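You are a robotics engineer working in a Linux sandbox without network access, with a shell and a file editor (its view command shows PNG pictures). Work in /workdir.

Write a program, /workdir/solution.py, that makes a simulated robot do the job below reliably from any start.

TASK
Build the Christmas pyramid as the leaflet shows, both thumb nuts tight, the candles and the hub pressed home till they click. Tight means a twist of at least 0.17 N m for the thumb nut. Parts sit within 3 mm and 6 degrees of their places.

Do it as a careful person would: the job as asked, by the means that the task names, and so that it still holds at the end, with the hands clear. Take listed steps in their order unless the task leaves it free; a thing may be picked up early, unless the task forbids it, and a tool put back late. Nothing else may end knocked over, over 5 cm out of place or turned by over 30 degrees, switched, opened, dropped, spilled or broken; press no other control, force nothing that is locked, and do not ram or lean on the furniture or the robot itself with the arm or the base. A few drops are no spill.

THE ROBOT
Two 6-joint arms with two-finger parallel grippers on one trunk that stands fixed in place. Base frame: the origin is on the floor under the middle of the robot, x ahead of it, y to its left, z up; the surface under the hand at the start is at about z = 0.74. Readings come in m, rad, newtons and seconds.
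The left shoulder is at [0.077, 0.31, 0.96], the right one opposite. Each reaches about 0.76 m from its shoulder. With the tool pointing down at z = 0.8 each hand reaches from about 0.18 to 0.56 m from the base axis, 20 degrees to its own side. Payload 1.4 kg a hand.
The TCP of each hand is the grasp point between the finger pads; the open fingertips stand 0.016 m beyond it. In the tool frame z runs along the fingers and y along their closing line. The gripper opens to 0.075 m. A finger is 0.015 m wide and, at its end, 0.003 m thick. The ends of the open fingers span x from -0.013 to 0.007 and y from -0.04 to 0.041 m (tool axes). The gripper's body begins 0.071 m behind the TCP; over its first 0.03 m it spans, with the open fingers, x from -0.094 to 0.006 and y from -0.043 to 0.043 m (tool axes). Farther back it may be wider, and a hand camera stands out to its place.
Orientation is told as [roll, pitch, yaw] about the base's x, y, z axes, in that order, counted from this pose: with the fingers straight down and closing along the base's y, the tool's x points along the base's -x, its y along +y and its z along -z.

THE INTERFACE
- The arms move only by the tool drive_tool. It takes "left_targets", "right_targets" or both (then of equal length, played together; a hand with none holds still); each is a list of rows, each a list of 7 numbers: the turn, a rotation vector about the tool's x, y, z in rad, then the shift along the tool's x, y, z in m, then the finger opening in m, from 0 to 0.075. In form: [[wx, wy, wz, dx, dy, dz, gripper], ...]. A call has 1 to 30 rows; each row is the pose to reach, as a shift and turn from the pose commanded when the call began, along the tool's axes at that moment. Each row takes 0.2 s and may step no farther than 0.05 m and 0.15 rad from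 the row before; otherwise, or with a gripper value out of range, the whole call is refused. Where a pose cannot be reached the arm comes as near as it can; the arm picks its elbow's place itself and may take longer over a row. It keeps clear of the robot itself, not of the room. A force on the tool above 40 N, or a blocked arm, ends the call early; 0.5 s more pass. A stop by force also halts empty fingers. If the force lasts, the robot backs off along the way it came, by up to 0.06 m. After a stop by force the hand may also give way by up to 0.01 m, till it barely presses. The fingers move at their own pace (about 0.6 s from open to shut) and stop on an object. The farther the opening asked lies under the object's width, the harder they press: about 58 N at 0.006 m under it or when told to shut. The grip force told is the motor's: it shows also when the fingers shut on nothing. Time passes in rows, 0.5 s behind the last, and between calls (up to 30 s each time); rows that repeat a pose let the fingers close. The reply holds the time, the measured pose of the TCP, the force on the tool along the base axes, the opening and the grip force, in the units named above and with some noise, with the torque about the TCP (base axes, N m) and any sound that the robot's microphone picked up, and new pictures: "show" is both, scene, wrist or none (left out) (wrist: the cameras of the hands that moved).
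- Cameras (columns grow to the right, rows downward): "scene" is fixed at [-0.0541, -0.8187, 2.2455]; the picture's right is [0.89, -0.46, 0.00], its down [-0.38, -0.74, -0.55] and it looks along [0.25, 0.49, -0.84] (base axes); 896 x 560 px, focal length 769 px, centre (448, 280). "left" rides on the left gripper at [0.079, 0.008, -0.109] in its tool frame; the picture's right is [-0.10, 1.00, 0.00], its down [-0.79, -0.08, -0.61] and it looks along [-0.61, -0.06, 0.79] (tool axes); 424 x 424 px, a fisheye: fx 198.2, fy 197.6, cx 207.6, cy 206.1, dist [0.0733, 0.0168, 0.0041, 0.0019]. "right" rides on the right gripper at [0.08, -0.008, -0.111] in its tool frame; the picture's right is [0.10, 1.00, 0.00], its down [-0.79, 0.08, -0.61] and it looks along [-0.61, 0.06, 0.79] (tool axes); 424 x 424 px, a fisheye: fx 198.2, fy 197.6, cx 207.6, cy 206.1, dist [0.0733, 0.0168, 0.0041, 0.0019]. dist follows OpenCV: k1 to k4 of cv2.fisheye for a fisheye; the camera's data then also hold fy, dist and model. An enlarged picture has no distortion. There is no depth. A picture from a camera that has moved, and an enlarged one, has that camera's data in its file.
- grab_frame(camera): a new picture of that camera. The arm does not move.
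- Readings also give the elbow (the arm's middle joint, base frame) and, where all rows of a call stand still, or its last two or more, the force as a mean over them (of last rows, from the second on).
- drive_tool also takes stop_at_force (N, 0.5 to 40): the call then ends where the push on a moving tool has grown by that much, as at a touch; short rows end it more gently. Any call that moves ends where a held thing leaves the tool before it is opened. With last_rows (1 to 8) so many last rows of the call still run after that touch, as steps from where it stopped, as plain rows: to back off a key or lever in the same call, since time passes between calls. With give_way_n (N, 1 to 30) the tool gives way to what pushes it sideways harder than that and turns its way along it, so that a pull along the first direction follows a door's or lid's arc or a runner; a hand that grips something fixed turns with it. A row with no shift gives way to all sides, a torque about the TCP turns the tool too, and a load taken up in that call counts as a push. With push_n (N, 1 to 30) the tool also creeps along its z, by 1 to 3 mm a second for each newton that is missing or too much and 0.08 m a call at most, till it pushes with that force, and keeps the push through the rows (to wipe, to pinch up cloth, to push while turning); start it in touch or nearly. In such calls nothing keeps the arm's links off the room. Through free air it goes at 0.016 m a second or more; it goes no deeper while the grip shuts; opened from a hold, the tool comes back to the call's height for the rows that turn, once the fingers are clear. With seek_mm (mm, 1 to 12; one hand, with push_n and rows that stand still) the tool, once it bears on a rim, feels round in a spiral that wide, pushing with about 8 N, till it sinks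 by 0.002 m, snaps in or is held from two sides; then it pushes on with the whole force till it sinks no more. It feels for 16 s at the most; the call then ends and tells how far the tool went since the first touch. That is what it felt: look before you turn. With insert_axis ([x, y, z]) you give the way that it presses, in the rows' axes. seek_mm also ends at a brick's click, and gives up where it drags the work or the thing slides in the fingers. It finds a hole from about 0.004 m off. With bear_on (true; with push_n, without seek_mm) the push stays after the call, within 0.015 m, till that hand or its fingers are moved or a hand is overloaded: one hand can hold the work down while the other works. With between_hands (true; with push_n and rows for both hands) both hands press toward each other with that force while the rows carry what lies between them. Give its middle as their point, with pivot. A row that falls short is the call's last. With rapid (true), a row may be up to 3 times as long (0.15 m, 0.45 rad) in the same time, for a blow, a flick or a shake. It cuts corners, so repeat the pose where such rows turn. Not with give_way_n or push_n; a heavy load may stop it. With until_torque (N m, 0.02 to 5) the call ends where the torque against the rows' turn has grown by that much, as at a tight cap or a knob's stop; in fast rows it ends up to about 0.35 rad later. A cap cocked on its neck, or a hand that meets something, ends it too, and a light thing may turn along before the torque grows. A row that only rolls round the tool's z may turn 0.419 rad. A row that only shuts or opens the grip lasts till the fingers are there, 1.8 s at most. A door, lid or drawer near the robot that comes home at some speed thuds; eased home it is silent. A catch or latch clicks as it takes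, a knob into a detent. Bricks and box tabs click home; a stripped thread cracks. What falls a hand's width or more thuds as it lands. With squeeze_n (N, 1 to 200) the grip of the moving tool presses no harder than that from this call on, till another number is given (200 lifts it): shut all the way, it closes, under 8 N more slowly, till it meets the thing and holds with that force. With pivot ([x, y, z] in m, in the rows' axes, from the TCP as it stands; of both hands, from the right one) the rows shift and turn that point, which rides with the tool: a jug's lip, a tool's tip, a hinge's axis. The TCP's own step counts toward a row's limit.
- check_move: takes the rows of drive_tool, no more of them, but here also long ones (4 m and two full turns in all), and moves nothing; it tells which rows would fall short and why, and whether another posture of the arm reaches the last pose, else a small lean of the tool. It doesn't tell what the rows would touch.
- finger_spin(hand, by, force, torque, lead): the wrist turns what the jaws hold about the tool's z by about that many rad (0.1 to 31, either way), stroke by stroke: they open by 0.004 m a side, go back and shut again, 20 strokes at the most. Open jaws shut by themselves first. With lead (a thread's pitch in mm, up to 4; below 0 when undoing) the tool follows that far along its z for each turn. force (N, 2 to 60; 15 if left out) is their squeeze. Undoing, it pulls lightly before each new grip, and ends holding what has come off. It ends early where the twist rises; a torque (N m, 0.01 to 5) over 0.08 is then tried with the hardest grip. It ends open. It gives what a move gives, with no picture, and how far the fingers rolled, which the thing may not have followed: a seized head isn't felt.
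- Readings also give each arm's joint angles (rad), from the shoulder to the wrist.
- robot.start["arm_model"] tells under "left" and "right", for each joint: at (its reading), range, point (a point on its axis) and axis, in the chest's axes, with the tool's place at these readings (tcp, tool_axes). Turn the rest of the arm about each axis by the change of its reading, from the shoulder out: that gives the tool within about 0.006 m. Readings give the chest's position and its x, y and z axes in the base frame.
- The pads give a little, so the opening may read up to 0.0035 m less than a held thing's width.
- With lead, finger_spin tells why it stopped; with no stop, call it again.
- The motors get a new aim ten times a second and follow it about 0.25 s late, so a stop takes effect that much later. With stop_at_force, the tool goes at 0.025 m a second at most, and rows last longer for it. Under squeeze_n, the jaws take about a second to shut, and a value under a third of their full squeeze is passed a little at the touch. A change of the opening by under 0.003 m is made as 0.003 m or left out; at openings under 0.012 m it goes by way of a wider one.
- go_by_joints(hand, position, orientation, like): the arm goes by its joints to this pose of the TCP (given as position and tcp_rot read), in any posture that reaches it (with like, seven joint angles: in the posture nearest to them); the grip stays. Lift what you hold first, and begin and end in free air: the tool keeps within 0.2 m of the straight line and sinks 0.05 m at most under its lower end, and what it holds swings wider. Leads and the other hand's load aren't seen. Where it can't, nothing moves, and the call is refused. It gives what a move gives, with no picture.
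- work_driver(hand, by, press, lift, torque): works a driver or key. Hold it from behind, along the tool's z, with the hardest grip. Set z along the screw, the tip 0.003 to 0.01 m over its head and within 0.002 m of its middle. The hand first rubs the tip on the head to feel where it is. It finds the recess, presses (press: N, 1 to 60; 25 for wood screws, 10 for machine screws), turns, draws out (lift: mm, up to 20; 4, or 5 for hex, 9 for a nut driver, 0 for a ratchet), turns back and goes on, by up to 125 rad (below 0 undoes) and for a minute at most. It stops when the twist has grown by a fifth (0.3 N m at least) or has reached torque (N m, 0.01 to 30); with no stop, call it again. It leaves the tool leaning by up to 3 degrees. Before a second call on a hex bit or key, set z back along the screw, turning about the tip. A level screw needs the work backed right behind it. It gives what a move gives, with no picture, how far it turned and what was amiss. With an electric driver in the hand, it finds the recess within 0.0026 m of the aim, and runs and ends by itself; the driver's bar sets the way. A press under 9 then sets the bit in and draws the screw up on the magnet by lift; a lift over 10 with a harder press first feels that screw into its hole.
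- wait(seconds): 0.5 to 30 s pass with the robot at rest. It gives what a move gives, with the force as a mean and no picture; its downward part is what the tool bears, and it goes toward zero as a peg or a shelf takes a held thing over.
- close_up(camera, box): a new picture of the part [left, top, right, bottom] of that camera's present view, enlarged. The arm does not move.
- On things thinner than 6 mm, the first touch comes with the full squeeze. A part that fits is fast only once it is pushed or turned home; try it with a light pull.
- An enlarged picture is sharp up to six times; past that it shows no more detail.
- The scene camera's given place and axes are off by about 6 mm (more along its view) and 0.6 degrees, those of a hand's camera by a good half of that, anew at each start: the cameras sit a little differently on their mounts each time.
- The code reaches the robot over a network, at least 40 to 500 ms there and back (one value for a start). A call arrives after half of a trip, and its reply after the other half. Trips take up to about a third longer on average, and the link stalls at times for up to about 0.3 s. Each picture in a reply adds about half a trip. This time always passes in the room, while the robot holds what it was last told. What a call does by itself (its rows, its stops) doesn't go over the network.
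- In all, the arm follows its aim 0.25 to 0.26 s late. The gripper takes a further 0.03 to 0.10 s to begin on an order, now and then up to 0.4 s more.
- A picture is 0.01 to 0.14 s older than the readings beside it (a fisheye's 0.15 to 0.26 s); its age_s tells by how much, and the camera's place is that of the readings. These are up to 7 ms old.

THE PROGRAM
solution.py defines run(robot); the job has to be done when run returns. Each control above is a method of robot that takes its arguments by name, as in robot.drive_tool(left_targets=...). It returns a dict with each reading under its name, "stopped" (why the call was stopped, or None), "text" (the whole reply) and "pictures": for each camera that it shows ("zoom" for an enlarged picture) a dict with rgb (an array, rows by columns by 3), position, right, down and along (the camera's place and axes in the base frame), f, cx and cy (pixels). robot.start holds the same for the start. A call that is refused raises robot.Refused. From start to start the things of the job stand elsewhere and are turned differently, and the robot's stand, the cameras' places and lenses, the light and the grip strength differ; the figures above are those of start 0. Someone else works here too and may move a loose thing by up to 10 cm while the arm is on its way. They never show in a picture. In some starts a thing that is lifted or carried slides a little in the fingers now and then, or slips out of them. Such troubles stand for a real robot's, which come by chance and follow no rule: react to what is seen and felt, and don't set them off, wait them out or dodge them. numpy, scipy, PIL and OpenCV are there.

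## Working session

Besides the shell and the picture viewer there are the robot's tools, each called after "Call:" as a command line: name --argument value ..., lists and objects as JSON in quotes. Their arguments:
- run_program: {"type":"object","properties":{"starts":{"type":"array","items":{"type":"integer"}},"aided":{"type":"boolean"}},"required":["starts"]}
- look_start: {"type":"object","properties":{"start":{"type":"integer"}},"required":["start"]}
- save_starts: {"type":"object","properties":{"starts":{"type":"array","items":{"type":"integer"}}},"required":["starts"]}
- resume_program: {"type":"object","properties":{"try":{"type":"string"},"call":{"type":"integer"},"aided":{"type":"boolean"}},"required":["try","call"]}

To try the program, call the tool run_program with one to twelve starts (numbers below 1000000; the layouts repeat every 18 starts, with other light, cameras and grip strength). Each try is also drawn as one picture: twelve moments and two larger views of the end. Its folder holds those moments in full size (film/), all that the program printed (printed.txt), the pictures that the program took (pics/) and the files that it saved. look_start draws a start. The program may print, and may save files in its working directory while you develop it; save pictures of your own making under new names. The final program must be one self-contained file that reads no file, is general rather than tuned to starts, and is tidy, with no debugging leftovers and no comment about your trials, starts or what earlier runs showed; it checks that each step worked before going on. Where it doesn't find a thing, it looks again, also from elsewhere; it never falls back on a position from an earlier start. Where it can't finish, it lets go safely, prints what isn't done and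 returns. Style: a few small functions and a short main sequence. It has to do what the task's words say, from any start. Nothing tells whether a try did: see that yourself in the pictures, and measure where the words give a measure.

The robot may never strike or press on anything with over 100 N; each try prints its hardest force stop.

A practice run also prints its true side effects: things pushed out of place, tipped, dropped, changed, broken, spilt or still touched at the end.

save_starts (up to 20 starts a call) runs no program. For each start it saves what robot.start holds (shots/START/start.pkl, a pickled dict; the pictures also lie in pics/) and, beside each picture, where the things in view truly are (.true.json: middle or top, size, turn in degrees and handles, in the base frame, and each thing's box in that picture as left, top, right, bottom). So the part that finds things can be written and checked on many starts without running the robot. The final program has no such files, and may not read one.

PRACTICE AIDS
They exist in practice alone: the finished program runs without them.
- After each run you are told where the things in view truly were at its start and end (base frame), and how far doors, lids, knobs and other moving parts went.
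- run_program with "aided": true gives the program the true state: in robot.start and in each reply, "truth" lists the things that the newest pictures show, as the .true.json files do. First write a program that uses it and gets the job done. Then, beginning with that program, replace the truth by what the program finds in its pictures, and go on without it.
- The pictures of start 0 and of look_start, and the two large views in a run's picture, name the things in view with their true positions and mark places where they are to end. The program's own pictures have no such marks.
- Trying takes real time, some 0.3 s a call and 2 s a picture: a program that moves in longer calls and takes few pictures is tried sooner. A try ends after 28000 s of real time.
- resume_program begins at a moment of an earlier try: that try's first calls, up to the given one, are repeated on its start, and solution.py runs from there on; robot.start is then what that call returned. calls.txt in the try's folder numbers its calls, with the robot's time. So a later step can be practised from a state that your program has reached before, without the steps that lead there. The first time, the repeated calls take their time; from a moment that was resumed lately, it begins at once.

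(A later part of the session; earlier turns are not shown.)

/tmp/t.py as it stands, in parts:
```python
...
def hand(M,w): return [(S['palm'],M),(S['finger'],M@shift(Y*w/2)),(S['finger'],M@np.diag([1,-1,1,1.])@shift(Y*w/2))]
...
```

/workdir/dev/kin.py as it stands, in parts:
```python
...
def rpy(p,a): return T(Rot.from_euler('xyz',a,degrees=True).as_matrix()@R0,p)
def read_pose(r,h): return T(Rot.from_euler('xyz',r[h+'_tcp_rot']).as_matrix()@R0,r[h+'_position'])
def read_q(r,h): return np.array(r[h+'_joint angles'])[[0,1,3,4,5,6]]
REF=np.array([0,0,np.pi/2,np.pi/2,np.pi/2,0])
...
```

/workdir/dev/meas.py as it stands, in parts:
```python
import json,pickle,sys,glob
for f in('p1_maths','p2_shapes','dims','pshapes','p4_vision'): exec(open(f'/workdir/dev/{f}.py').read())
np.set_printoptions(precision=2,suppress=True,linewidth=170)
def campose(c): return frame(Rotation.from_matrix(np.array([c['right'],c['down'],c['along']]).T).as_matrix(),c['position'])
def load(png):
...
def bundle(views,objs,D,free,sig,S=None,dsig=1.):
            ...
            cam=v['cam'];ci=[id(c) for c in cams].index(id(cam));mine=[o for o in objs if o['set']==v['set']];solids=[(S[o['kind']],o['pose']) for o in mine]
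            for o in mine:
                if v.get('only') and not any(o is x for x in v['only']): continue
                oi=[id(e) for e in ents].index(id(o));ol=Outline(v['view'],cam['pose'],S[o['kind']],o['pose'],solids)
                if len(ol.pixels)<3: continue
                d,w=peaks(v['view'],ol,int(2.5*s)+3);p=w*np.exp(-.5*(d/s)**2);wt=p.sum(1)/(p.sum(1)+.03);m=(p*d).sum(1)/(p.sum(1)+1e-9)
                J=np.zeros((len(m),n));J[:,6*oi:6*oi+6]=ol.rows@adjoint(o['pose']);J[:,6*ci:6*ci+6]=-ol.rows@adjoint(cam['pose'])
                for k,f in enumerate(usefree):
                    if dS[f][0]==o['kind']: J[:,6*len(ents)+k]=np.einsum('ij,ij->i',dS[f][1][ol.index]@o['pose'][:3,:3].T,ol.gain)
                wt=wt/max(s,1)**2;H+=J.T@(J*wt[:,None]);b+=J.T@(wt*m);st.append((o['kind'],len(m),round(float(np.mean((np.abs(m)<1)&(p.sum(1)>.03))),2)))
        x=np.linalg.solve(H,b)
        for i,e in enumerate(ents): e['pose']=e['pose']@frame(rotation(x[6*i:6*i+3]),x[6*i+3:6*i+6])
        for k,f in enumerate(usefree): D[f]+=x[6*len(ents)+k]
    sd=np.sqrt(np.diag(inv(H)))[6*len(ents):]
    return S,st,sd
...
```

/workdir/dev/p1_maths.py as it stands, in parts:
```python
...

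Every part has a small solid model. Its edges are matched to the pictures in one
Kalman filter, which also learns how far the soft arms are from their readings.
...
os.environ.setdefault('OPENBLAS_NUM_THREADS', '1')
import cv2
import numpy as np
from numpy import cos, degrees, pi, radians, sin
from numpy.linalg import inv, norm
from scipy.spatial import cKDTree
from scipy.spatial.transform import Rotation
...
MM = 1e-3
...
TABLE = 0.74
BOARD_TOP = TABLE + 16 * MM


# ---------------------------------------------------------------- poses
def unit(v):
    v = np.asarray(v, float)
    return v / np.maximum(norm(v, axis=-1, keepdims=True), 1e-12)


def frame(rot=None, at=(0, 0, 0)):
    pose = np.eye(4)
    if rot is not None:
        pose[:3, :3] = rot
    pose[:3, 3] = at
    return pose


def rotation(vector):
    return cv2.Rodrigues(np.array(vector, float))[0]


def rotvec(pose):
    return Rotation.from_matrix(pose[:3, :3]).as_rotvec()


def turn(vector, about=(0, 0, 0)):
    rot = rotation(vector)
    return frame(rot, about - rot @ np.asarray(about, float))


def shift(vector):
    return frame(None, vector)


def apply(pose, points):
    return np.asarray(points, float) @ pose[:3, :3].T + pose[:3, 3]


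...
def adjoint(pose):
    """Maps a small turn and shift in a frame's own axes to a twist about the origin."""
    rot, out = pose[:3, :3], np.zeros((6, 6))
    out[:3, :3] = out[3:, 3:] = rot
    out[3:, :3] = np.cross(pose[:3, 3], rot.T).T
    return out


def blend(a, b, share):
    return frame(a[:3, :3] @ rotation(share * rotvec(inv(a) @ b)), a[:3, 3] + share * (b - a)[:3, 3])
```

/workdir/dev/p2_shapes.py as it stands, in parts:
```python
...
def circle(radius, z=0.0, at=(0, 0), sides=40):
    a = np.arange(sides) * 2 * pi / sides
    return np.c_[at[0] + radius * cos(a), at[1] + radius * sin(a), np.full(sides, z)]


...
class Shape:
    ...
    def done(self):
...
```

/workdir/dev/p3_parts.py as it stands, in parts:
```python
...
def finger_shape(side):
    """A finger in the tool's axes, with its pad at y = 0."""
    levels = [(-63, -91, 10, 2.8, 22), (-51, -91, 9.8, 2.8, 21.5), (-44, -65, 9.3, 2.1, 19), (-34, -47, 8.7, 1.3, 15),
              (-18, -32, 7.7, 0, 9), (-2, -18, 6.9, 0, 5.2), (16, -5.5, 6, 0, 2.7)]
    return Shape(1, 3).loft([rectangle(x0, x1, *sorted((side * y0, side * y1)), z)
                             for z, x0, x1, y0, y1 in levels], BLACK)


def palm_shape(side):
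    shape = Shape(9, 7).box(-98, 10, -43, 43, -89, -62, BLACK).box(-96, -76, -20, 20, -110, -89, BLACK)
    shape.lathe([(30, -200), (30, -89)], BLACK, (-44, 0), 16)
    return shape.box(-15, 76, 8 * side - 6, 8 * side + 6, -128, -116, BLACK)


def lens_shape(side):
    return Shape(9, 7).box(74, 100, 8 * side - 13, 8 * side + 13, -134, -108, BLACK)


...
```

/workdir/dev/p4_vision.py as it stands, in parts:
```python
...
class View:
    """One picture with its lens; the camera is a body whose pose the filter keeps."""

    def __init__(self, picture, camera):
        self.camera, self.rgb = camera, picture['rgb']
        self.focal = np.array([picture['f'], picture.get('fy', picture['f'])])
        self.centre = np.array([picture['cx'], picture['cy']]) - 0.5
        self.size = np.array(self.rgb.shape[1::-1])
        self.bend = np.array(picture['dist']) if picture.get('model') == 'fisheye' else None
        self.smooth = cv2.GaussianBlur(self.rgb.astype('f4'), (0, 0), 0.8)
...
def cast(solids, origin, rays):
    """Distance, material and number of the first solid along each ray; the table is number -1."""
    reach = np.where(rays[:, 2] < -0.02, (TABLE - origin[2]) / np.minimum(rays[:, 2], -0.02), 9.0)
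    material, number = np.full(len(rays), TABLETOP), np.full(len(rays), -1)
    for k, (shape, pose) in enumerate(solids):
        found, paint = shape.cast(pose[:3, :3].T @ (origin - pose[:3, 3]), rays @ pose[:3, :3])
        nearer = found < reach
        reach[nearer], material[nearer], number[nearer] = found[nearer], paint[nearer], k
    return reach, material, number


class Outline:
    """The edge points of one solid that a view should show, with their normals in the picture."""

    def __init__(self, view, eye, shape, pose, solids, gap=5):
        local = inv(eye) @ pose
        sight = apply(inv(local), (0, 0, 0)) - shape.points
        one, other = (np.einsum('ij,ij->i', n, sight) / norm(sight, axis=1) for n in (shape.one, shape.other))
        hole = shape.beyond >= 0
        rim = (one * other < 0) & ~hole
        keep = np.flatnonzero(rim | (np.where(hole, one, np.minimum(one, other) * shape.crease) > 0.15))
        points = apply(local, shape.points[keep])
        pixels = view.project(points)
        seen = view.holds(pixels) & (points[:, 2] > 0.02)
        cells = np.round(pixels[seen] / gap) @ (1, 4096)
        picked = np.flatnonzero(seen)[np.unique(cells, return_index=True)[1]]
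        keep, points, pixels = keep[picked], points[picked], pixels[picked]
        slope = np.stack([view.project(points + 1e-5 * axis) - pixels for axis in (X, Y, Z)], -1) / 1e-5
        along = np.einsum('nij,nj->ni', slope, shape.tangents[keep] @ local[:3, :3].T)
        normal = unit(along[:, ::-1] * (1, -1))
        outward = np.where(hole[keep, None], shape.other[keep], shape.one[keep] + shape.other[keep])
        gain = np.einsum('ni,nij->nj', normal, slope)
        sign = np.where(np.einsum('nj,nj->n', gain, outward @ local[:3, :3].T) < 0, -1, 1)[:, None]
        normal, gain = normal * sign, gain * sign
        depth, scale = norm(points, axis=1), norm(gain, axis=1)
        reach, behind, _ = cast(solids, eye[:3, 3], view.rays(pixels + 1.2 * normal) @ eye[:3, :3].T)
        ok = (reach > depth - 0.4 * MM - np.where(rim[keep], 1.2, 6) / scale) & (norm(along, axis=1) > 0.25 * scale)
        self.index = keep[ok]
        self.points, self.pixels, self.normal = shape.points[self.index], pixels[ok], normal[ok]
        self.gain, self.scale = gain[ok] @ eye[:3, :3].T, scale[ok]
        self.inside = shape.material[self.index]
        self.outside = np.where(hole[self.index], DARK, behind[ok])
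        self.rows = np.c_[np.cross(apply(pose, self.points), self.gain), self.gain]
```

```bash
cd /workdir/dev; python3 - <<'E'
s=open('p1_maths.py').read()
s=s.replace("import cv2\n","from itertools import product\nimport cv2\n").replace("from scipy.spatial import cKDTree","from scipy.linalg import block_diag\nfrom scipy.spatial import cKDTree")
s=s.replace("BOARD_TOP = TABLE + 16 * MM\n","BOARD_TOP = TABLE + 16 * MM\nRANDOM = np.random.default_rng(0)\n")
s=s.replace('''def rotvec(pose):
    return Rotation.from_matrix(pose[:3, :3]).as_rotvec()
''','''def rotvec(pose):
    return Rotation.from_matrix(pose[:3, :3]).as_rotvec()


def twist_of(pose):
    return np.r_[rotvec(pose), pose[:3, 3]]
''')
s+='''

def spread(turns, shifts):
    """Six standard deviations, from degrees and millimetres."""
    return np.r_[radians(turns) * np.ones(3), MM * np.ones(3) * shifts]
'''
open('p1_maths.py','w').write(s)
E
cat > p4_filter.py <<'E'


# ---------------------------------------------------------------- the filter

class Belief:
    """The joint covariance of all bodies' small errors."""

    def __init__(self):
        self.cov, self.bodies = np.zeros((0, 0)), []

    def add(self, body, doubt):
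        self.cov = block_diag(self.cov, np.diag(np.square(doubt)))
        self.bodies.append(body)
        return slice(len(self.cov) - len(doubt), len(self.cov))

    def estimates(self):
        return [body.local for body in self.bodies]

    def step(self, estimates, change):
        for body, local in zip(self.bodies, estimates):
            body.local = body.stepped(local, change[body.slot])

    def absorb(self, estimates, link, information, pull):
        """Takes in a measurement of link @ errors that is given by its normal equations."""
        shared = self.cov @ link.T
        gain = shared @ inv(np.eye(len(link)) + information @ link @ shared)
        self.step(estimates, gain @ pull)
        self.cov -= gain @ information @ shared.T
        self.cov = (self.cov + self.cov.T) / 2


class Body:
    """Something with an uncertain pose in the frame of its parent, or of the room."""

    def __init__(self, belief, local, doubt, parent=None):
        self.belief, self.local, self.parent = belief, local, parent
        self.slot = belief.add(self, doubt)

    @property
    def pose(self):
        return self.parent.pose @ self.local if self.parent else self.local

    def stepped(self, local, change):
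        return local @ frame(rotation(change[:3]), change[3:])

    def twist(self):
        """How each error in the belief moves this body."""
        twist = self.parent.twist() if self.parent else np.zeros((6, len(self.belief.cov)))
        twist[:, self.slot] += adjoint(self.pose)
        return twist

    def link(self, other):
        """How each error moves this body against another one, in its own axes."""
        return adjoint(inv(self.pose)) @ (self.twist() - (other.twist() if other else 0))

    def loosen(self, doubt, about=None):
        axes = np.eye(6) if about is None else adjoint(inv(self.pose) @ about)
        self.belief.cov[self.slot, self.slot] += axes @ np.diag(np.square(doubt)) @ axes.T

    def fade(self, share):
        self.belief.cov[self.slot] *= share
        self.belief.cov[:, self.slot] *= share

    def put(self, local, doubt, parent=None):
        self.local, self.parent = local, parent
        self.fade(0)
        self.loosen(doubt)

    def attach(self, parent):
        change = np.eye(len(self.belief.cov))
        change[self.slot] = self.link(parent)
        self.belief.cov = change @ self.belief.cov @ change.T
        self.local, self.parent = inv(parent.pose) @ self.pose if parent else self.pose, parent

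    def tie(self, pose, doubt, other=None):
        """Takes in that the body is at this pose, as far as the doubt in its own axes allows."""
        weight = np.diag(doubt ** -2.0)
        self.belief.absorb(self.belief.estimates(), self.link(other), weight, weight @ twist_of(inv(self.pose) @ pose))


class Part(Body):
    def __init__(self, belief, kind, shape=None):
        super().__init__(belief, np.eye(4), np.zeros(6))
        self.kind, self.shape, self.known, self.fitted = kind, shape or SHAPES[kind], False, False

    @property
    def middle(self):
        return apply(self.pose, self.shape.middle)

    @property
    def cloud(self):
        return apply(self.pose, self.shape.cloud)

    @property
    def solid(self):
        return self.shape, self.pose
E
git mv 2>/dev/null; mv p4_vision.py old_vision.py; sed -i "s/'p1_maths','p2_shapes','dims','pshapes','p4_vision'/'p1_maths','p2_shapes','dims','pshapes','old_vision'/" meas.py
cat > p5_vision.py <<'E'


# ---------------------------------------------------------------- pictures

def tone_of(rgb):
    red, green, blue = np.moveaxis(np.log(rgb + np.float32(8)), -1, 0)
    return np.stack([(red + green + blue) / 3, red - green, green - blue], -1)


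def table_tone(rgb):
    """The tone of the green table top, against which all other tones are told."""
    tone = tone_of(cv2.blur(rgb, (5, 5)).astype('f4'))
    green = tone[(tone[..., 0] > 4.6) & (tone[..., 1] < -0.02) & (tone[..., 1] > -0.25)]
    return np.r_[5.14, np.median(green[:, 1:], axis=0)].astype('f4') if len(green) > 500 else None


def likeness(tone, material):
    mean, width = TONES[material, :3], TONES[material, 3:] + (0, 0.02, 0.03)
    return (1 + np.square((tone - mean) / width).sum(-1) / 8) ** -2


class View:
    """One picture with its lens; the camera is a body whose pose the filter keeps."""

    def __init__(self, picture, camera=None, white=0):
        self.camera, self.white, self.rgb = camera, white, picture['rgb']
        self.focal = np.array([picture['f'], picture.get('fy', picture['f'])])
        self.centre = np.array([picture['cx'], picture['cy']]) - 0.5
        self.size = np.array(self.rgb.shape[1::-1])
        self.bend = np.array(picture['dist']) if picture.get('model') == 'fisheye' else None
        self.smooth = cv2.GaussianBlur(self.rgb.astype('f4'), (0, 0), 0.7)

    def warp(self, theta):
        return theta * np.polyval([*self.bend[::-1], 1], theta ** 2)

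    def project(self, local):
        if self.bend is None:
            return self.centre + self.focal * local[..., :2] / np.maximum(local[..., 2:], 1e-3)
        off = np.hypot(local[..., :1], local[..., 1:2]) + 1e-12
        return self.centre + self.focal * local[..., :2] / off * self.warp(np.arctan2(off, local[..., 2:]))

    def rays(self, pixels):
        flat = (pixels - self.centre) / self.focal
        if self.bend is None:
            return unit(np.c_[flat, np.ones(len(flat))])
        table = np.linspace(0, 1.6, 800)
        theta = np.interp(norm(flat, axis=1), self.warp(table), table)[:, None]
        return np.c_[unit(flat) * sin(theta), cos(theta)]

    def holds(self, pixels, margin=3):
        inside = ((pixels > margin) & (pixels < self.size - 1 - margin)).all(-1)
        return inside if self.bend is None else inside & (norm(pixels - self.centre, axis=-1) < 225)

    def colours(self, pixels):
        return cv2.remap(self.smooth, pixels.astype('f4'), None, cv2.INTER_LINEAR, borderMode=cv2.BORDER_REPLICATE)


def cast(solids, origin, rays):
    """Distance, material and number of the first solid along each ray; the table is number -1."""
    reach = np.where(rays[:, 2] < -0.02, (TABLE - origin[2]) / np.minimum(rays[:, 2], -0.02), 9.0)
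    material, number = np.full(len(rays), TABLETOP), np.full(len(rays), -1)
    for k, (shape, pose) in enumerate(solids):
        found, paint = shape.cast(pose[:3, :3].T @ (origin - pose[:3, 3]), rays @ pose[:3, :3])
        nearer = found < reach
        reach[nearer], material[nearer], number[nearer] = found[nearer], paint[nearer], k
    return reach, material, number


class Outline:
    """The edge points of one solid that a view should show, with their normals in the picture."""

    def __init__(self, view, shape, pose, solids):
        self.view, eye = view, view.camera.pose
        local = inv(eye) @ pose
        sight = unit(apply(inv(local), (0, 0, 0)) - shape.points)
        one, other = (np.einsum('ij,ij->i', normal, sight) for normal in (shape.one, shape.other))
        rim = (one * other < 0) & ~shape.is_hole
        keep = np.flatnonzero(rim | (np.where(shape.is_hole, one, np.minimum(one, other) * shape.crease) > 0.15))
        points = apply(local, shape.points[keep])
        pixels = view.project(points)
        seen = np.flatnonzero(view.holds(pixels) & (points[:, 2] > 0.02))
        gap = np.clip(np.ptp(pixels[seen], axis=0).max() / 35, 2, 8) if len(seen) else 1
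        seen = seen[np.unique(np.round(pixels[seen] / gap) @ (1, 4096), return_index=True)[1]]
        keep, points, pixels = keep[seen], points[seen], pixels[seen]
        hole = shape.is_hole[keep]
        slope = np.stack([view.project(points + 1e-5 * axis) - pixels for axis in local[:3, :3].T], -1) / 1e-5
        along = np.einsum('nij,nj->ni', slope, shape.tangents[keep])
        normal = unit(along[:, ::-1] * (1, -1))
        gain = np.einsum('ni,nij->nj', normal, slope)
        outward = shape.other[keep] + shape.one[keep] * ~hole[:, None]
        sign = np.where(np.einsum('nj,nj->n', gain, outward) < 0, -1, 1)[:, None]
        normal, gain, scale = normal * sign, gain * sign, norm(gain, axis=1)
        reach, behind, _ = cast(solids, eye[:3, 3], view.rays(pixels + 1.5 * normal) @ eye[:3, :3].T)
        slack = 0.5 * MM + np.where(rim[keep], 1.5, 7) / scale
        ok = (reach > norm(points, axis=1) - slack) & (norm(along, axis=1) > 0.25 * scale)
        self.index, self.pixels, self.normal, self.scale = keep[ok], pixels[ok], normal[ok], scale[ok]
        self.inside, self.outside = shape.material[self.index], np.where(hole, DARK, behind)[ok]
        self.rows = np.c_[np.cross(shape.points[self.index], gain[ok]), gain[ok]]
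        self.sight = apply(inv(local), (0, 0, 0)) - shape.middle

    def edges(self, reach):
        """Where edges cross each normal within reach, in pixels, and how well they suit the outline."""
        steps, side = np.arange(-reach - 2, reach + 3), self.normal[:, None, ::-1] * (1, -1)
        line = self.pixels[:, None] + steps[:, None] * self.normal[:, None]
        rgb = sum(self.view.colours(line + k * side) for k in (-1.2, 0, 1.2)) / 3
        tone = tone_of(rgb) - self.view.white
        rise = norm(rgb[:, 2:] - rgb[:, :-2], axis=-1)
        before, here, after = rise[:, :-2], rise[:, 1:-1], rise[:, 2:]
        peak = (here >= after) & (here > before)
        place = steps[2:-2] + peak * 0.5 * (before - after) / np.minimum(before - 2 * here + after, -1e-6)
        jump = norm((tone[:, 3:-1] - tone[:, 1:-3]) * (0.45, 1, 1), axis=-1)
        inside, outside = likeness(tone[:, :-4], self.inside[:, None]), likeness(tone[:, 4:], self.outside[:, None])
        return place, peak * np.clip((jump - 0.012) / 0.1, 0, 1) * (0.08 + inside) * (0.25 + 0.75 * outside)


def best_step(rows, strength, mean, cov, blur):
    """Samples the motions that the belief allows for the one that puts most points on edges."""
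    values, vectors = np.linalg.eigh(cov)
    root = vectors * np.sqrt(np.maximum(values, 0))
    moves, reach = (rows @ root).astype('f4'), strength.shape[1] // 2
    starts = (rows @ mean + reach + 0.5).astype('f4')
    centre, width, lines = np.zeros(len(mean)), np.eye(len(mean)), np.arange(len(rows)) * (2 * reach + 1)
    for sigma in np.geomspace(max(blur, 1.3), 1.3, 5):
        near = cv2.GaussianBlur(strength.astype('f4'), (0, 1), sigma, borderType=cv2.BORDER_CONSTANT)
        merit = np.log(0.06 + near * (2.5 * sigma)).ravel() * min(1, 60 / len(rows))
        tries = centre + RANDOM.standard_normal((500, len(mean))) @ width.T
        places = np.clip(starts + tries.astype('f4') @ moves.T, 0, 2 * reach).astype(int)
        score = merit[lines + places].sum(1) - 0.5 * np.square(tries).sum(1)
        best = tries[np.argsort(-score)[:25]]
        centre = (best.mean(0) + best[0]) / 2
        width = np.linalg.cholesky(0.85 * np.cov(best.T) + 0.15 * width @ width.T + 1e-9 * np.eye(len(mean)))
    return mean + root @ best[0]


class Fit:
    """Moves the estimates till a part's outline lies on the edges in some views; can be kept or undone."""

    def __init__(self, world, part, views):
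        self.belief, self.part, self.before = world.belief, part, world.belief.estimates()
        self.change, self.share, self.count = np.zeros(len(self.belief.cov)), 0.0, 0
        for stage in range(5):
            solids = world.solids()
            outlines = (Outline(view, part.shape, part.pose, solids) for view in views)
            self.outlines = [outline for outline in outlines if len(outline.rows) >= 10]
            if not self.outlines:
                self.share, self.count = 0.0, 0
                break
            if self.improve(0.4 ** stage) < 0.7 + 0.3 * stage:
                break

    def improve(self, trust):
        self.link = np.vstack([self.part.link(outline.view.camera) for outline in self.outlines])
        rows = block_diag(*(outline.rows for outline in self.outlines))
        shared = self.belief.cov @ self.link.T
        cov, mean, one = self.link @ shared, -self.link @ self.change, np.eye(len(self.link))
        doubt = trust * np.sqrt(np.mean(np.sum(rows @ cov * rows, axis=1)))
        found = [outline.edges(int(np.clip(4 * doubt, 5, 70))) for outline in self.outlines]
        place, strength = (np.vstack(column) for column in zip(*found))
        step = best_step(rows, strength, mean * (trust == 1), cov * trust ** 2, doubt / 2) if doubt > 1.2 else 0 * mean
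        noise = np.concatenate([(0.5 ** 2 + (0.08 * MM * o.scale) ** 2) * max(1, len(o.rows) / 30)
                                for o in self.outlines])
        for sigma in (2.2, 1.6, 1.2, 1.0, 1.0):
            match = strength * np.exp(-0.5 * np.square((place - (rows @ step)[:, None]) / sigma))
            total = match.sum(1)
            weight, offset = total / (total + 0.03), (match * place).sum(1) / (total + 1e-9)
            self.information = rows.T * (weight / noise) @ rows
            self.pull = rows.T @ (weight / noise * offset) - self.information @ mean
            gain = np.linalg.solve(one + self.information @ cov, self.pull)
            step = mean + cov @ gain
        self.change = shared @ gain
        self.belief.step(self.before, self.change)
        plain = np.concatenate([np.where(o.inside == o.outside, 0.3, 1) for o in self.outlines])
        self.share, self.count = np.average(total / (total + 0.06), weights=plain), len(rows)
        self.surprise = np.sqrt(max(gain @ cov @ gain, 0))
        return np.sqrt(np.mean(np.square(rows @ step)))

    def keep(self):
        """The models' sizes are not exact, so the distance from the camera counts for less."""
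        floors = [np.diag(spread(0.08, 0.08) ** 2) + block_diag(np.zeros((3, 3)), np.outer(o.sight, o.sight))
                  * (0.13 * MM / self.part.shape.radius) ** 2 for o in self.outlines]
        soften = inv(np.eye(len(self.link)) + self.information @ block_diag(*floors))
        self.belief.absorb(self.before, self.link, soften @ self.information, soften @ self.pull)

    def undo(self):
        self.belief.step(self.before, 0 * self.change)
E
cat > p6_arm.py <<'E'


# ---------------------------------------------------------------- the arms

DOWN = np.diag([-1.0, 1, -1])
JOINT_PLACES = np.array([[0.06, 0, 0], [0.08, 0, 0], [0.08, 0, 0.264], [0.325, 0, 0.324], [0.325, 0, 0.25],
                         [0.325, 0, 0.2147]])
JOINT_ZERO = np.array([0, 0, pi / 2, pi / 2, pi / 2, 0])
JOINT_LOW = np.array([-1.5, -1.0, 0.45, -1.536, 0.035, -2.059])
JOINT_HIGH = np.array([1.5, 2.06, 3.05, 1.536, 3.107, 2.059])
FRICTION_LAG = np.array([4.0, 11, 11, 9, 8, 6]) * 1e-3
BALL = unit([corner for corner in product((-1, 0, 1), repeat=3) if any(corner)])


def tool_pose(position, roll=0, pitch=0, yaw=0):
    return frame(Rotation.from_euler('xyz', (roll, pitch, yaw)).as_matrix() @ DOWN, position)


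class Linkage(Body):
    """An arm's joints. Its estimates: each joint's offset, sag under weight and play, and the shoulder's shift."""

    def __init__(self, belief, side, chest):
        guess = np.r_[np.zeros(6), 0, 2, 1.5, 10, 10, 0, 2, 0, 0, 0, 1.5, 1.2, 0, 0, 0] * 1e-3
        doubt = np.r_[15, 15, 15, 35, 35, 35, 0, 1, 1, 6, 8, 0, 1, 0.6, 0.6, 1, 1.5, 1.5, 2, 2, 2] * 1e-3
        super().__init__(belief, guess, doubt)
        self.side, self.shoulder = side, chest + 0.3 * side * Y
        self.axes = np.array([-side * Z, Y, Y, Y, side * X, side * Z])
        self.cached = None, None

    def stepped(self, local, change):
        return local + change

    def chain(self, joints):
        """The tool's pose, and a point on each joint's axis with its direction."""
        pose, places, axes = shift(self.shoulder), [], []
        for place, axis, angle in zip(JOINT_PLACES, self.axes, joints - JOINT_ZERO):
            places.append(apply(pose, place))
            axes.append(pose[:3, :3] @ axis)
            pose = pose @ turn(axis * angle, place)
        return pose @ frame(DOWN, (0.281, 0, 0.0837)), np.array(places), np.array(axes)

    def solve(self, pose):
        """The joints for a pose of the tool; where it is too far, the elbow comes out straight."""
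        wrist = apply(pose, (-0.044, 0, -0.1663)) - self.shoulder - JOINT_PLACES[0]
        heading = np.arctan2(wrist[1], wrist[0])
        rest = rotation(-heading * Z) @ pose[:3, :3] @ DOWN
        pitch, roll, spin = np.arctan2(rest[0, 2], rest[2, 2]), -np.arcsin(rest[1, 2]), np.arctan2(*rest[1, :2])
        out, up = np.hypot(*wrist[:2]) - 0.02 + 0.074 * sin(pitch), wrist[2] + 0.074 * cos(pitch)
        upper, fore = 0.264, np.hypot(0.245, 0.06)
        bend = np.arccos(np.clip((out ** 2 + up ** 2 - upper ** 2 - fore ** 2) / (2 * upper * fore), -1, 1))
        lean = np.arctan2(out, up) - np.arctan2(fore * sin(bend), upper + fore * cos(bend))
        elbow = bend + np.arctan2(0.06, 0.245)
        return np.array([-self.side * heading, lean, elbow, pitch + pi - lean - elbow,
                         pi / 2 + self.side * roll, self.side * spin])

    def bends(self, joints, play):
        """How much each estimate turns each joint."""
        tool, places, axes = self.chain(joints)
        middles = [*((places[1:3] + places[2:4]) / 2), places[3], places[4], apply(tool, (-0.044, 0, -0.1))]
        weights = -9.81 * np.outer([1.0, 0.9, 0.4, 0.45, 0.8], Z)
        load = [np.cross(middles[max(j - 1, 0):] - places[j], weights[max(j - 1, 0):]).sum(0) @ axes[j]
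                for j in range(6)]
        return np.hstack([np.eye(6), np.diag(load), -np.diag(play)])

    def read(self, joints, reading, play):
        self.joints, self.reading, self.play = joints, reading, play
        self.bending, self.cached = self.bends(joints, play), (None, None)
        self.remainder = inv(self.chain(joints)[0]) @ reading

    def bent(self):
        if self.cached[0] is not self.local:
            self.cached = self.local, self.chain(self.joints + self.bending @ self.local[:18])
        return self.cached[1]

    @property
    def pose(self):
        return shift(self.local[18:]) @ self.bent()[0] @ self.remainder

    def twist(self):
        _, places, axes = self.bent()
        twist = np.zeros((6, len(self.belief.cov)))
        twist[:, self.slot] = np.c_[np.c_[axes, np.cross(places, axes)].T @ self.bending, np.eye(6)[:, 3:]]
        return twist

    def readings_for(self, pose, play):
        """The joint readings at which the tool is truly at this pose."""
        true = self.solve(shift(-self.local[18:]) @ pose)
        return true - self.bends(true, play) @ self.local[:18]

    def pose_at(self, joints):
        return shift(self.local[18:]) @ self.chain(joints + self.bends(joints, self.play) @ self.local[:18])[0]


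def within_limits(joints, margin=0.03):
    return bool(np.all((joints > JOINT_LOW + margin) & (joints < JOINT_HIGH - margin)))


def slack_after(state, steps, gap):
    """Which side of its gap each joint lies on after each step."""
    states = []
    for step in steps:
        state = np.clip(state + step / gap, -1, 1)
        states.append(state)
    return np.array(states)


class Arm:
    def __init__(self, robot, belief, name):
        self.robot, self.name, self.side = robot, name, 1 if name == 'left' else -1
        self.linkage = Linkage(belief, self.side, np.array(robot.start['chest position']))
        self.hand = Body(belief, np.eye(4), spread(0.2, 0.8), self.linkage)
        self.linkage.read(*self.posture(robot.start), np.zeros(6))
        self.note(robot.start)
        self.aim, self.opening, self.held = self.linkage.reading, self.width, None
        picture = robot.start['pictures'][name]
        axes = Rotation.from_matrix(np.c_[picture['right'], picture['down'], picture['along']]).as_matrix()
        self.camera = Body(belief, inv(self.aim) @ frame(axes, picture['position']), spread(0.4, 3), self.hand)
        self.lens, self.white = View(picture), table_tone(picture['rgb'])
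        self.fingers = [Part(belief, 'finger', finger_shape(side).done()) for side in (-1, 1)]
        self.palm, self.casing = palm_shape(self.side).done(), lens_shape(self.side).done()
        self.place_fingers()

    @property
    def pose(self):
        return self.hand.pose

    @property
    def joints(self):
        return self.linkage.solve(self.linkage.reading)

    def posture(self, reply):
        joints = np.delete(reply[self.name + '_joint angles'], 2)
        told = tool_pose(reply[self.name + '_position'], *reply[self.name + '_tcp_rot'])
        return joints, frame(blend(told, self.linkage.chain(joints)[0], 0.5)[:3, :3], told[:3, 3])

    def note(self, reply):
        self.reply, self.width = reply, reply[self.name + '_gripper_width']
        self.force = np.array(reply[self.name + '_force'])

    def place_fingers(self):
        for side, finger in zip((-1, 1), self.fingers):
            finger.put(shift(side * self.width / 2 * Y), spread(0.05, (0.1, 0.3, 0.1)), self.hand)

    def moved(self, reply, path=()):
        """Takes in the readings after a move along a path of joint angles."""
        joints, reading = self.posture(reply)
        steps = np.diff([self.joints, *path, self.linkage.solve(reading)], axis=0)
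        self.linkage.read(joints, reading, slack_after(self.linkage.play, steps, 0.003)[-1])
        kept = np.exp(-norm(steps.sum(0)) / 0.5)
        self.hand.local = blend(np.eye(4), self.hand.local, kept)
        self.hand.fade(kept)
        self.hand.loosen(np.hypot(np.sqrt(1 - kept ** 2) * spread(0.2, 0.8), spread(0.06, 0.15)))
        self.note(reply)
        self.place_fingers()

    def solids(self):
        return [(self.palm, self.pose)] + [finger.solid for finger in self.fingers]

    def balls(self, joints):
        """Middles of balls that hold the links from the elbow to the wrist."""
        _, places, axes = self.linkage.chain(joints)
        return np.vstack([np.linspace(places[2], places[3], 7),
                          np.linspace(places[4], places[4] + 0.06 * self.side * axes[4], 3)])

    def skin(self, opening):
        """Points over the hand in the tool's axes."""
        fingers = [finger.shape.cloud + side * opening / 2 * Y for side, finger in zip((-1, 1), self.fingers)]
        return np.vstack([*fingers, self.palm.cloud, self.casing.cloud])
E
cat > build.py <<'E'
import glob,sys,re
src=''.join(open(f).read() for f in sorted(glob.glob('/workdir/dev/p[0-9]_*.py')))
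if 'final' in sys.argv:
    src=''.join(l for l in src.splitlines(True) if not l.rstrip().endswith('#DEV'))
else:
    src+=open('/workdir/dev/devtools.py').read()
    for a in sys.argv[1:]: src+='\n'+open(f'/workdir/dev/{a}').read()
open('/workdir/dev/sol.py','w').write(src)
E
cat > devtools.py <<'E'


# ======== dev tools
import pickle,time,json
np.set_printoptions(precision=2,suppress=True,linewidth=170)
KIND={'pyramid base':'base','turntable':'turntable','column':'column','battery candle':'candle','cross bar':'bar','thumb nut':'nut','vane hub':'hub','vane':'vane'}
def dev_truth(s):
    T={}
    for c in['scene','left','right']:
        for t in json.load(open(f'/workdir/shots/{s%18}/pics/000_{c}.true.json'))['things']: T[(t['name'],tuple(t['centre']))]=t
    return list(T.values())
def dev_poses(s):
    T=dev_truth(s);out=[]
    for t in T:
        if t['tilt']==0 and t['name'] in KIND:
            k=KIND[t['name']];R=rotation(Z*radians(t['yaw']+30*(k=='turntable')));P=frame(R,t['centre']-R@SHAPES[k].middle)
            if k=='vane': P[2,3]=.756
            out.append((k,P))
    col=sorted([t for t in T if t['name']=='column'],key=lambda t:t['centre'][0]);R=rotation(Z*radians(col[0]['yaw']+90))
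    out.append(('board',frame(R,np.r_[col[0]['centre'][:2],.74]-R@[.042,-.06,0])))
    V=[t for t in T if t['name']=='vane'];yaws=[t['yaw'] for t in V];y=max(yaws,key=yaws.count);R=rotation(Z*radians(y+90))
    P=np.array([t['centre'] for t in V if t['yaw']==y])@R;out.append(('board',frame(R,R@np.array([P[:,0].max()-.030,P[:,1].min()+.051,.74]))))
    return out
def dev_draw(view,solids,shown=None,z=1):
    im=cv2.resize(view.rgb,None,fx=z,fy=z,interpolation=cv2.INTER_CUBIC).copy()
    for sh,p in (solids if shown is None else shown):
        for u in Outline(view,sh,p,solids).pixels: cv2.circle(im,tuple(int(v) for v in np.round(((u+.5)*z-.5)*16)),13,(0,0,255),-1,cv2.LINE_AA,4)
    return im[...,::-1]
def dev_fmt(p):
    t=twist_of(p);return '(%.1f %.1f %.1f mm | %.1f %.1f %.1f deg)'%(*t[3:]*1000,*degrees(t[:3]))
E
python3 build.py; cat > /tmp/t1.py <<'E'
from sol import *
st,L=pickle.load(open('/workdir/runs/009_start10/log.pkl','rb'))
class R: start=st
class W:
    def solids(s): return [p.solid for p in s.parts]+s.arm.solids()
w=W();w.belief=Belief();w.parts=[]
for k,P in dev_poses(10):
    p=Part(w.belief,k);p.put(P,spread((.02,.02,1) if k in('board','base') else (.5,.5,1),(1,1,.1)));w.parts.append(p)
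w.parts.sort(key=lambda p:-p.shape.radius)
ims=[]
for h in('left','right'):
    a=w.arm=Arm(R,w.belief,h);print(a.white,len(a.skin(.02)))
    for i,(tag,r) in enumerate([x for x in L if x[0]==h][:12]):
        t=time.time();a.moved(r);v=View(r['pictures'][h],a.camera,a.white);c0=a.pose;o=[]
        for p in w.parts[:3]+a.fingers*(i==0)+w.parts[3:]:
            f=Fit(w,p,[v]);o.append('%s %.2f/%d'%(p.kind[:3],f.share,f.count))
            f.keep() if f.share>.5 else f.undo()
        print(i,dev_fmt(inv(c0)@a.pose),'%.1fs'%(time.time()-t),*[x for x in o if not x.endswith('/0')][:9])
        if i in(0,1,11): ims.append(dev_draw(v,w.solids())[:300])
    print(a.linkage.local*1000,dev_fmt(a.camera.local))
cv2.imwrite('/tmp/m.png',np.vstack([np.hstack(ims[:3]),np.hstack(ims[3:])]))
E
export PYTHONPATH=$PYTHONPATH:/workdir/dev; python3 /tmp/t1.py
```

```text
[ 5.14 -0.12  0.07] 5086
0 (-0.6 5.0 -5.3 mm | 1.2 0.2 1.8 deg) 0.1s boa 0.89/104 boa 0.90/28 bas 0.80/98 fin 0.85/60 fin 0.80/66 bar 0.90/141 tur 0.87/209 van 0.62/48 van 0.76/37
1 (1.4 -0.9 0.6 mm | 0.0 0.3 0.2 deg) 0.0s boa 0.90/116 bas 0.75/90 bar 0.92/96 tur 0.87/231 col 0.88/63 col 0.86/51 can 0.85/29 can 0.81/25
2 (1.9 -0.5 -0.3 mm | -0.1 0.4 0.2 deg) 0.0s boa 0.83/87 bar 0.88/113 tur 0.89/200 col 0.88/69 col 0.86/29 can 0.84/30 can 0.87/39
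3 (-0.7 0.8 -1.4 mm | -0.3 0.2 0.2 deg) 0.1s boa 0.79/113 boa 0.52/61 bas 0.73/206 bar 0.89/129 tur 0.87/203 van 0.58/65 van 0.68/77 van 0.59/73 van 0.62/31
4 (1.6 -0.1 1.7 mm | -0.1 0.6 0.2 deg) 0.0s boa 0.81/44 boa 0.79/73 bas 0.81/247 bar 0.83/22 van 0.63/54 van 0.75/39 van 0.66/48 van 0.63/38 van 0.52/39
5 (0.5 0.1 0.1 mm | -0.1 -0.1 0.2 deg) 0.1s boa 0.80/89 boa 0.56/74 bas 0.74/155 bar 0.92/120 tur 0.79/33 van 0.55/85 van 0.70/30 van 0.61/74 van 0.67/38
6 (0.8 -0.1 1.2 mm | -0.2 0.2 0.0 deg) 0.0s boa 0.81/67 boa 0.79/80 bas 0.78/205 bar 0.87/96 tur 0.89/95 van 0.61/53 van 0.56/23 van 0.67/56 van 0.59/60
7 (-0.8 0.8 -1.1 mm | 0.3 -0.4 -0.1 deg) 0.0s boa 0.88/109 boa 0.88/32 bas 0.80/218 bar 0.87/123 tur 0.87/247 van 0.63/59 van 0.73/42 van 0.65/45 van 0.76/30
8 (0.2 -0.1 1.4 mm | 0.1 -0.0 0.0 deg) 0.0s boa 0.88/88 boa 0.87/32 bas 0.74/55 bar 0.91/115 tur 0.83/62 van 0.65/53 van 0.82/36 van 0.65/39 van 0.79/32
9 (-0.7 0.8 -0.6 mm | -0.1 -0.3 0.2 deg) 0.0s boa 0.91/54 boa 0.84/79 bas 0.75/222 tur 0.85/76 van 0.63/65 van 0.73/42 van 0.61/51 van 0.73/39 van 0.67/42
10 (0.8 -0.8 0.4 mm | 0.0 0.2 -0.1 deg) 0.0s boa 0.86/105 boa 0.79/57 bas 0.78/202 bar 0.90/114 tur 0.87/209 van 0.68/60 van 0.79/44 van 0.58/51 van 0.67/39
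11 (-0.6 1.1 -0.2 mm | -0.2 0.1 0.0 deg) 0.0s boa 0.90/45 boa 0.77/53 bas 0.84/249 bar 0.92/99 van 0.62/56 van 0.78/27 van 0.54/32 van 0.61/21 col 0.80/68
[ -7.21   8.28 -13.72  33.41 -16.06 -40.06   0.     0.21   1.06  11.07  17.41   0.     1.68  -0.11  -0.14   0.28   1.97   1.21   4.64  -0.83   1.56] (83.8 11.4 -112.3 mm | -28.6 -31.4 92.1 deg)
[ 5.14 -0.15  0.05] 5086
0 (-8.4 -1.6 -5.5 mm | -0.3 -2.1 2.5 deg) 0.1s boa 0.78/35 boa 0.70/87 bas 0.78/121 fin 0.80/64 fin 0.78/56 bar 0.85/27 tur 0.59/24 van 0.74/79 van 0.63/108
1 (2.5 -0.5 -0.7 mm | 0.0 -0.2 0.0 deg) 0.0s boa 0.73/38 boa 0.80/75 bas 0.84/225 bar 0.79/36 tur 0.73/64 van 0.70/102 van 0.65/82 van 0.61/105 van 0.56/87
2 (-1.7 1.5 2.7 mm | -0.4 -0.1 0.1 deg) 0.0s boa 0.74/100 bas 0.86/89 van 0.69/105 van 0.58/101 van 0.65/91 van 0.66/90 van 0.51/64 van 0.50/67 hub 0.75/57
3 (-1.0 1.7 -1.3 mm | 0.5 -0.2 -0.0 deg) 0.0s boa 0.80/40 boa 0.91/44 bas 0.82/231 bar 0.89/26 tur 0.73/92 van 0.79/97 van 0.79/92 van 0.81/77 col 0.87/40
4 (0.5 -1.0 0.3 mm | 0.0 0.1 -0.2 deg) 0.0s boa 0.85/94 boa 0.85/44 bas 0.80/204 bar 0.90/87 tur 0.77/118 van 0.69/30 van 0.78/44 van 0.69/66 col 0.83/44
5 (1.6 -0.6 0.3 mm | 0.1 -0.4 -0.1 deg) 0.0s boa 0.84/89 boa 0.88/52 bas 0.84/219 bar 0.81/50 tur 0.68/70 van 0.72/32 van 0.74/105 van 0.69/106 van 0.73/42
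6 (-0.2 -0.2 0.5 mm | 0.1 0.2 0.1 deg) 0.0s boa 0.87/84 bas 0.80/182 van 0.66/99 van 0.81/54 van 0.65/94 van 0.66/73 van 0.64/74 van 0.67/68 hub 0.80/67
7 (-0.8 -1.2 0.2 mm | 0.2 0.1 -0.0 deg) 0.0s boa 0.74/96 bas 0.82/46 van 0.55/107 van 0.68/96 van 0.64/100 van 0.66/81 van 0.63/91 van 0.60/68 hub 0.72/25
8 (0.4 -0.8 -1.1 mm | 0.1 -0.1 -0.0 deg) 0.0s boa 0.79/48 boa 0.85/92 bas 0.84/171 van 0.67/115 van 0.75/88 van 0.67/90 van 0.66/46 van 0.65/88 van 0.71/59
9 (1.5 0.2 1.6 mm | -0.0 0.2 0.4 deg) 0.0s boa 0.81/42 boa 0.88/98 bas 0.79/119 bar 0.88/64 tur 0.87/21 van 0.72/83 van 0.69/97 van 0.60/67 van 0.58/89
10 (-0.2 0.1 0.6 mm | -0.1 0.1 -0.0 deg) 0.0s boa 0.83/39 boa 0.89/75 bas 0.81/212 bar 0.87/48 tur 0.82/80 van 0.74/114 van 0.72/64 van 0.65/101 van 0.57/99
11 (-0.3 0.7 0.9 mm | 0.1 -0.4 -0.0 deg) 0.0s boa 0.83/35 boa 0.89/100 bas 0.80/139 bar 0.80/44 tur 0.78/18 van 0.75/121 van 0.77/128 van 0.72/103 van 0.60/112
[-10.83  -6.21  -6.93  -4.85 -33.79  43.09   0.     0.85   0.97   6.71   9.77   0.     2.22   0.13   0.12   0.62   1.36   1.9    0.23  -4.07   0.64] (79.4 -7.4 -110.5 mm | -31.7 -27.7 80.2 deg)
```

View /tmp/m.png

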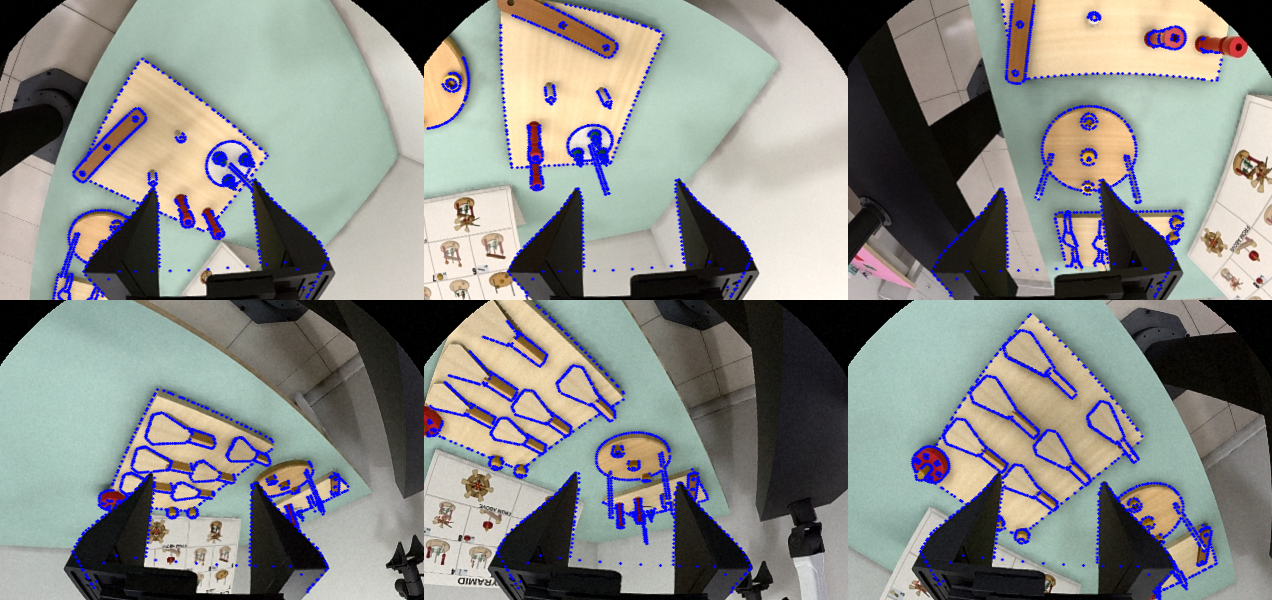

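```bash
cd /workdir/dev; export PYTHONPATH=$PYTHONPATH:/workdir/dev; time python3 /tmp/t1.py >/dev/null
```

```text
real	0m1.972s
user	0m1.845s
sys	0m0.124s
```

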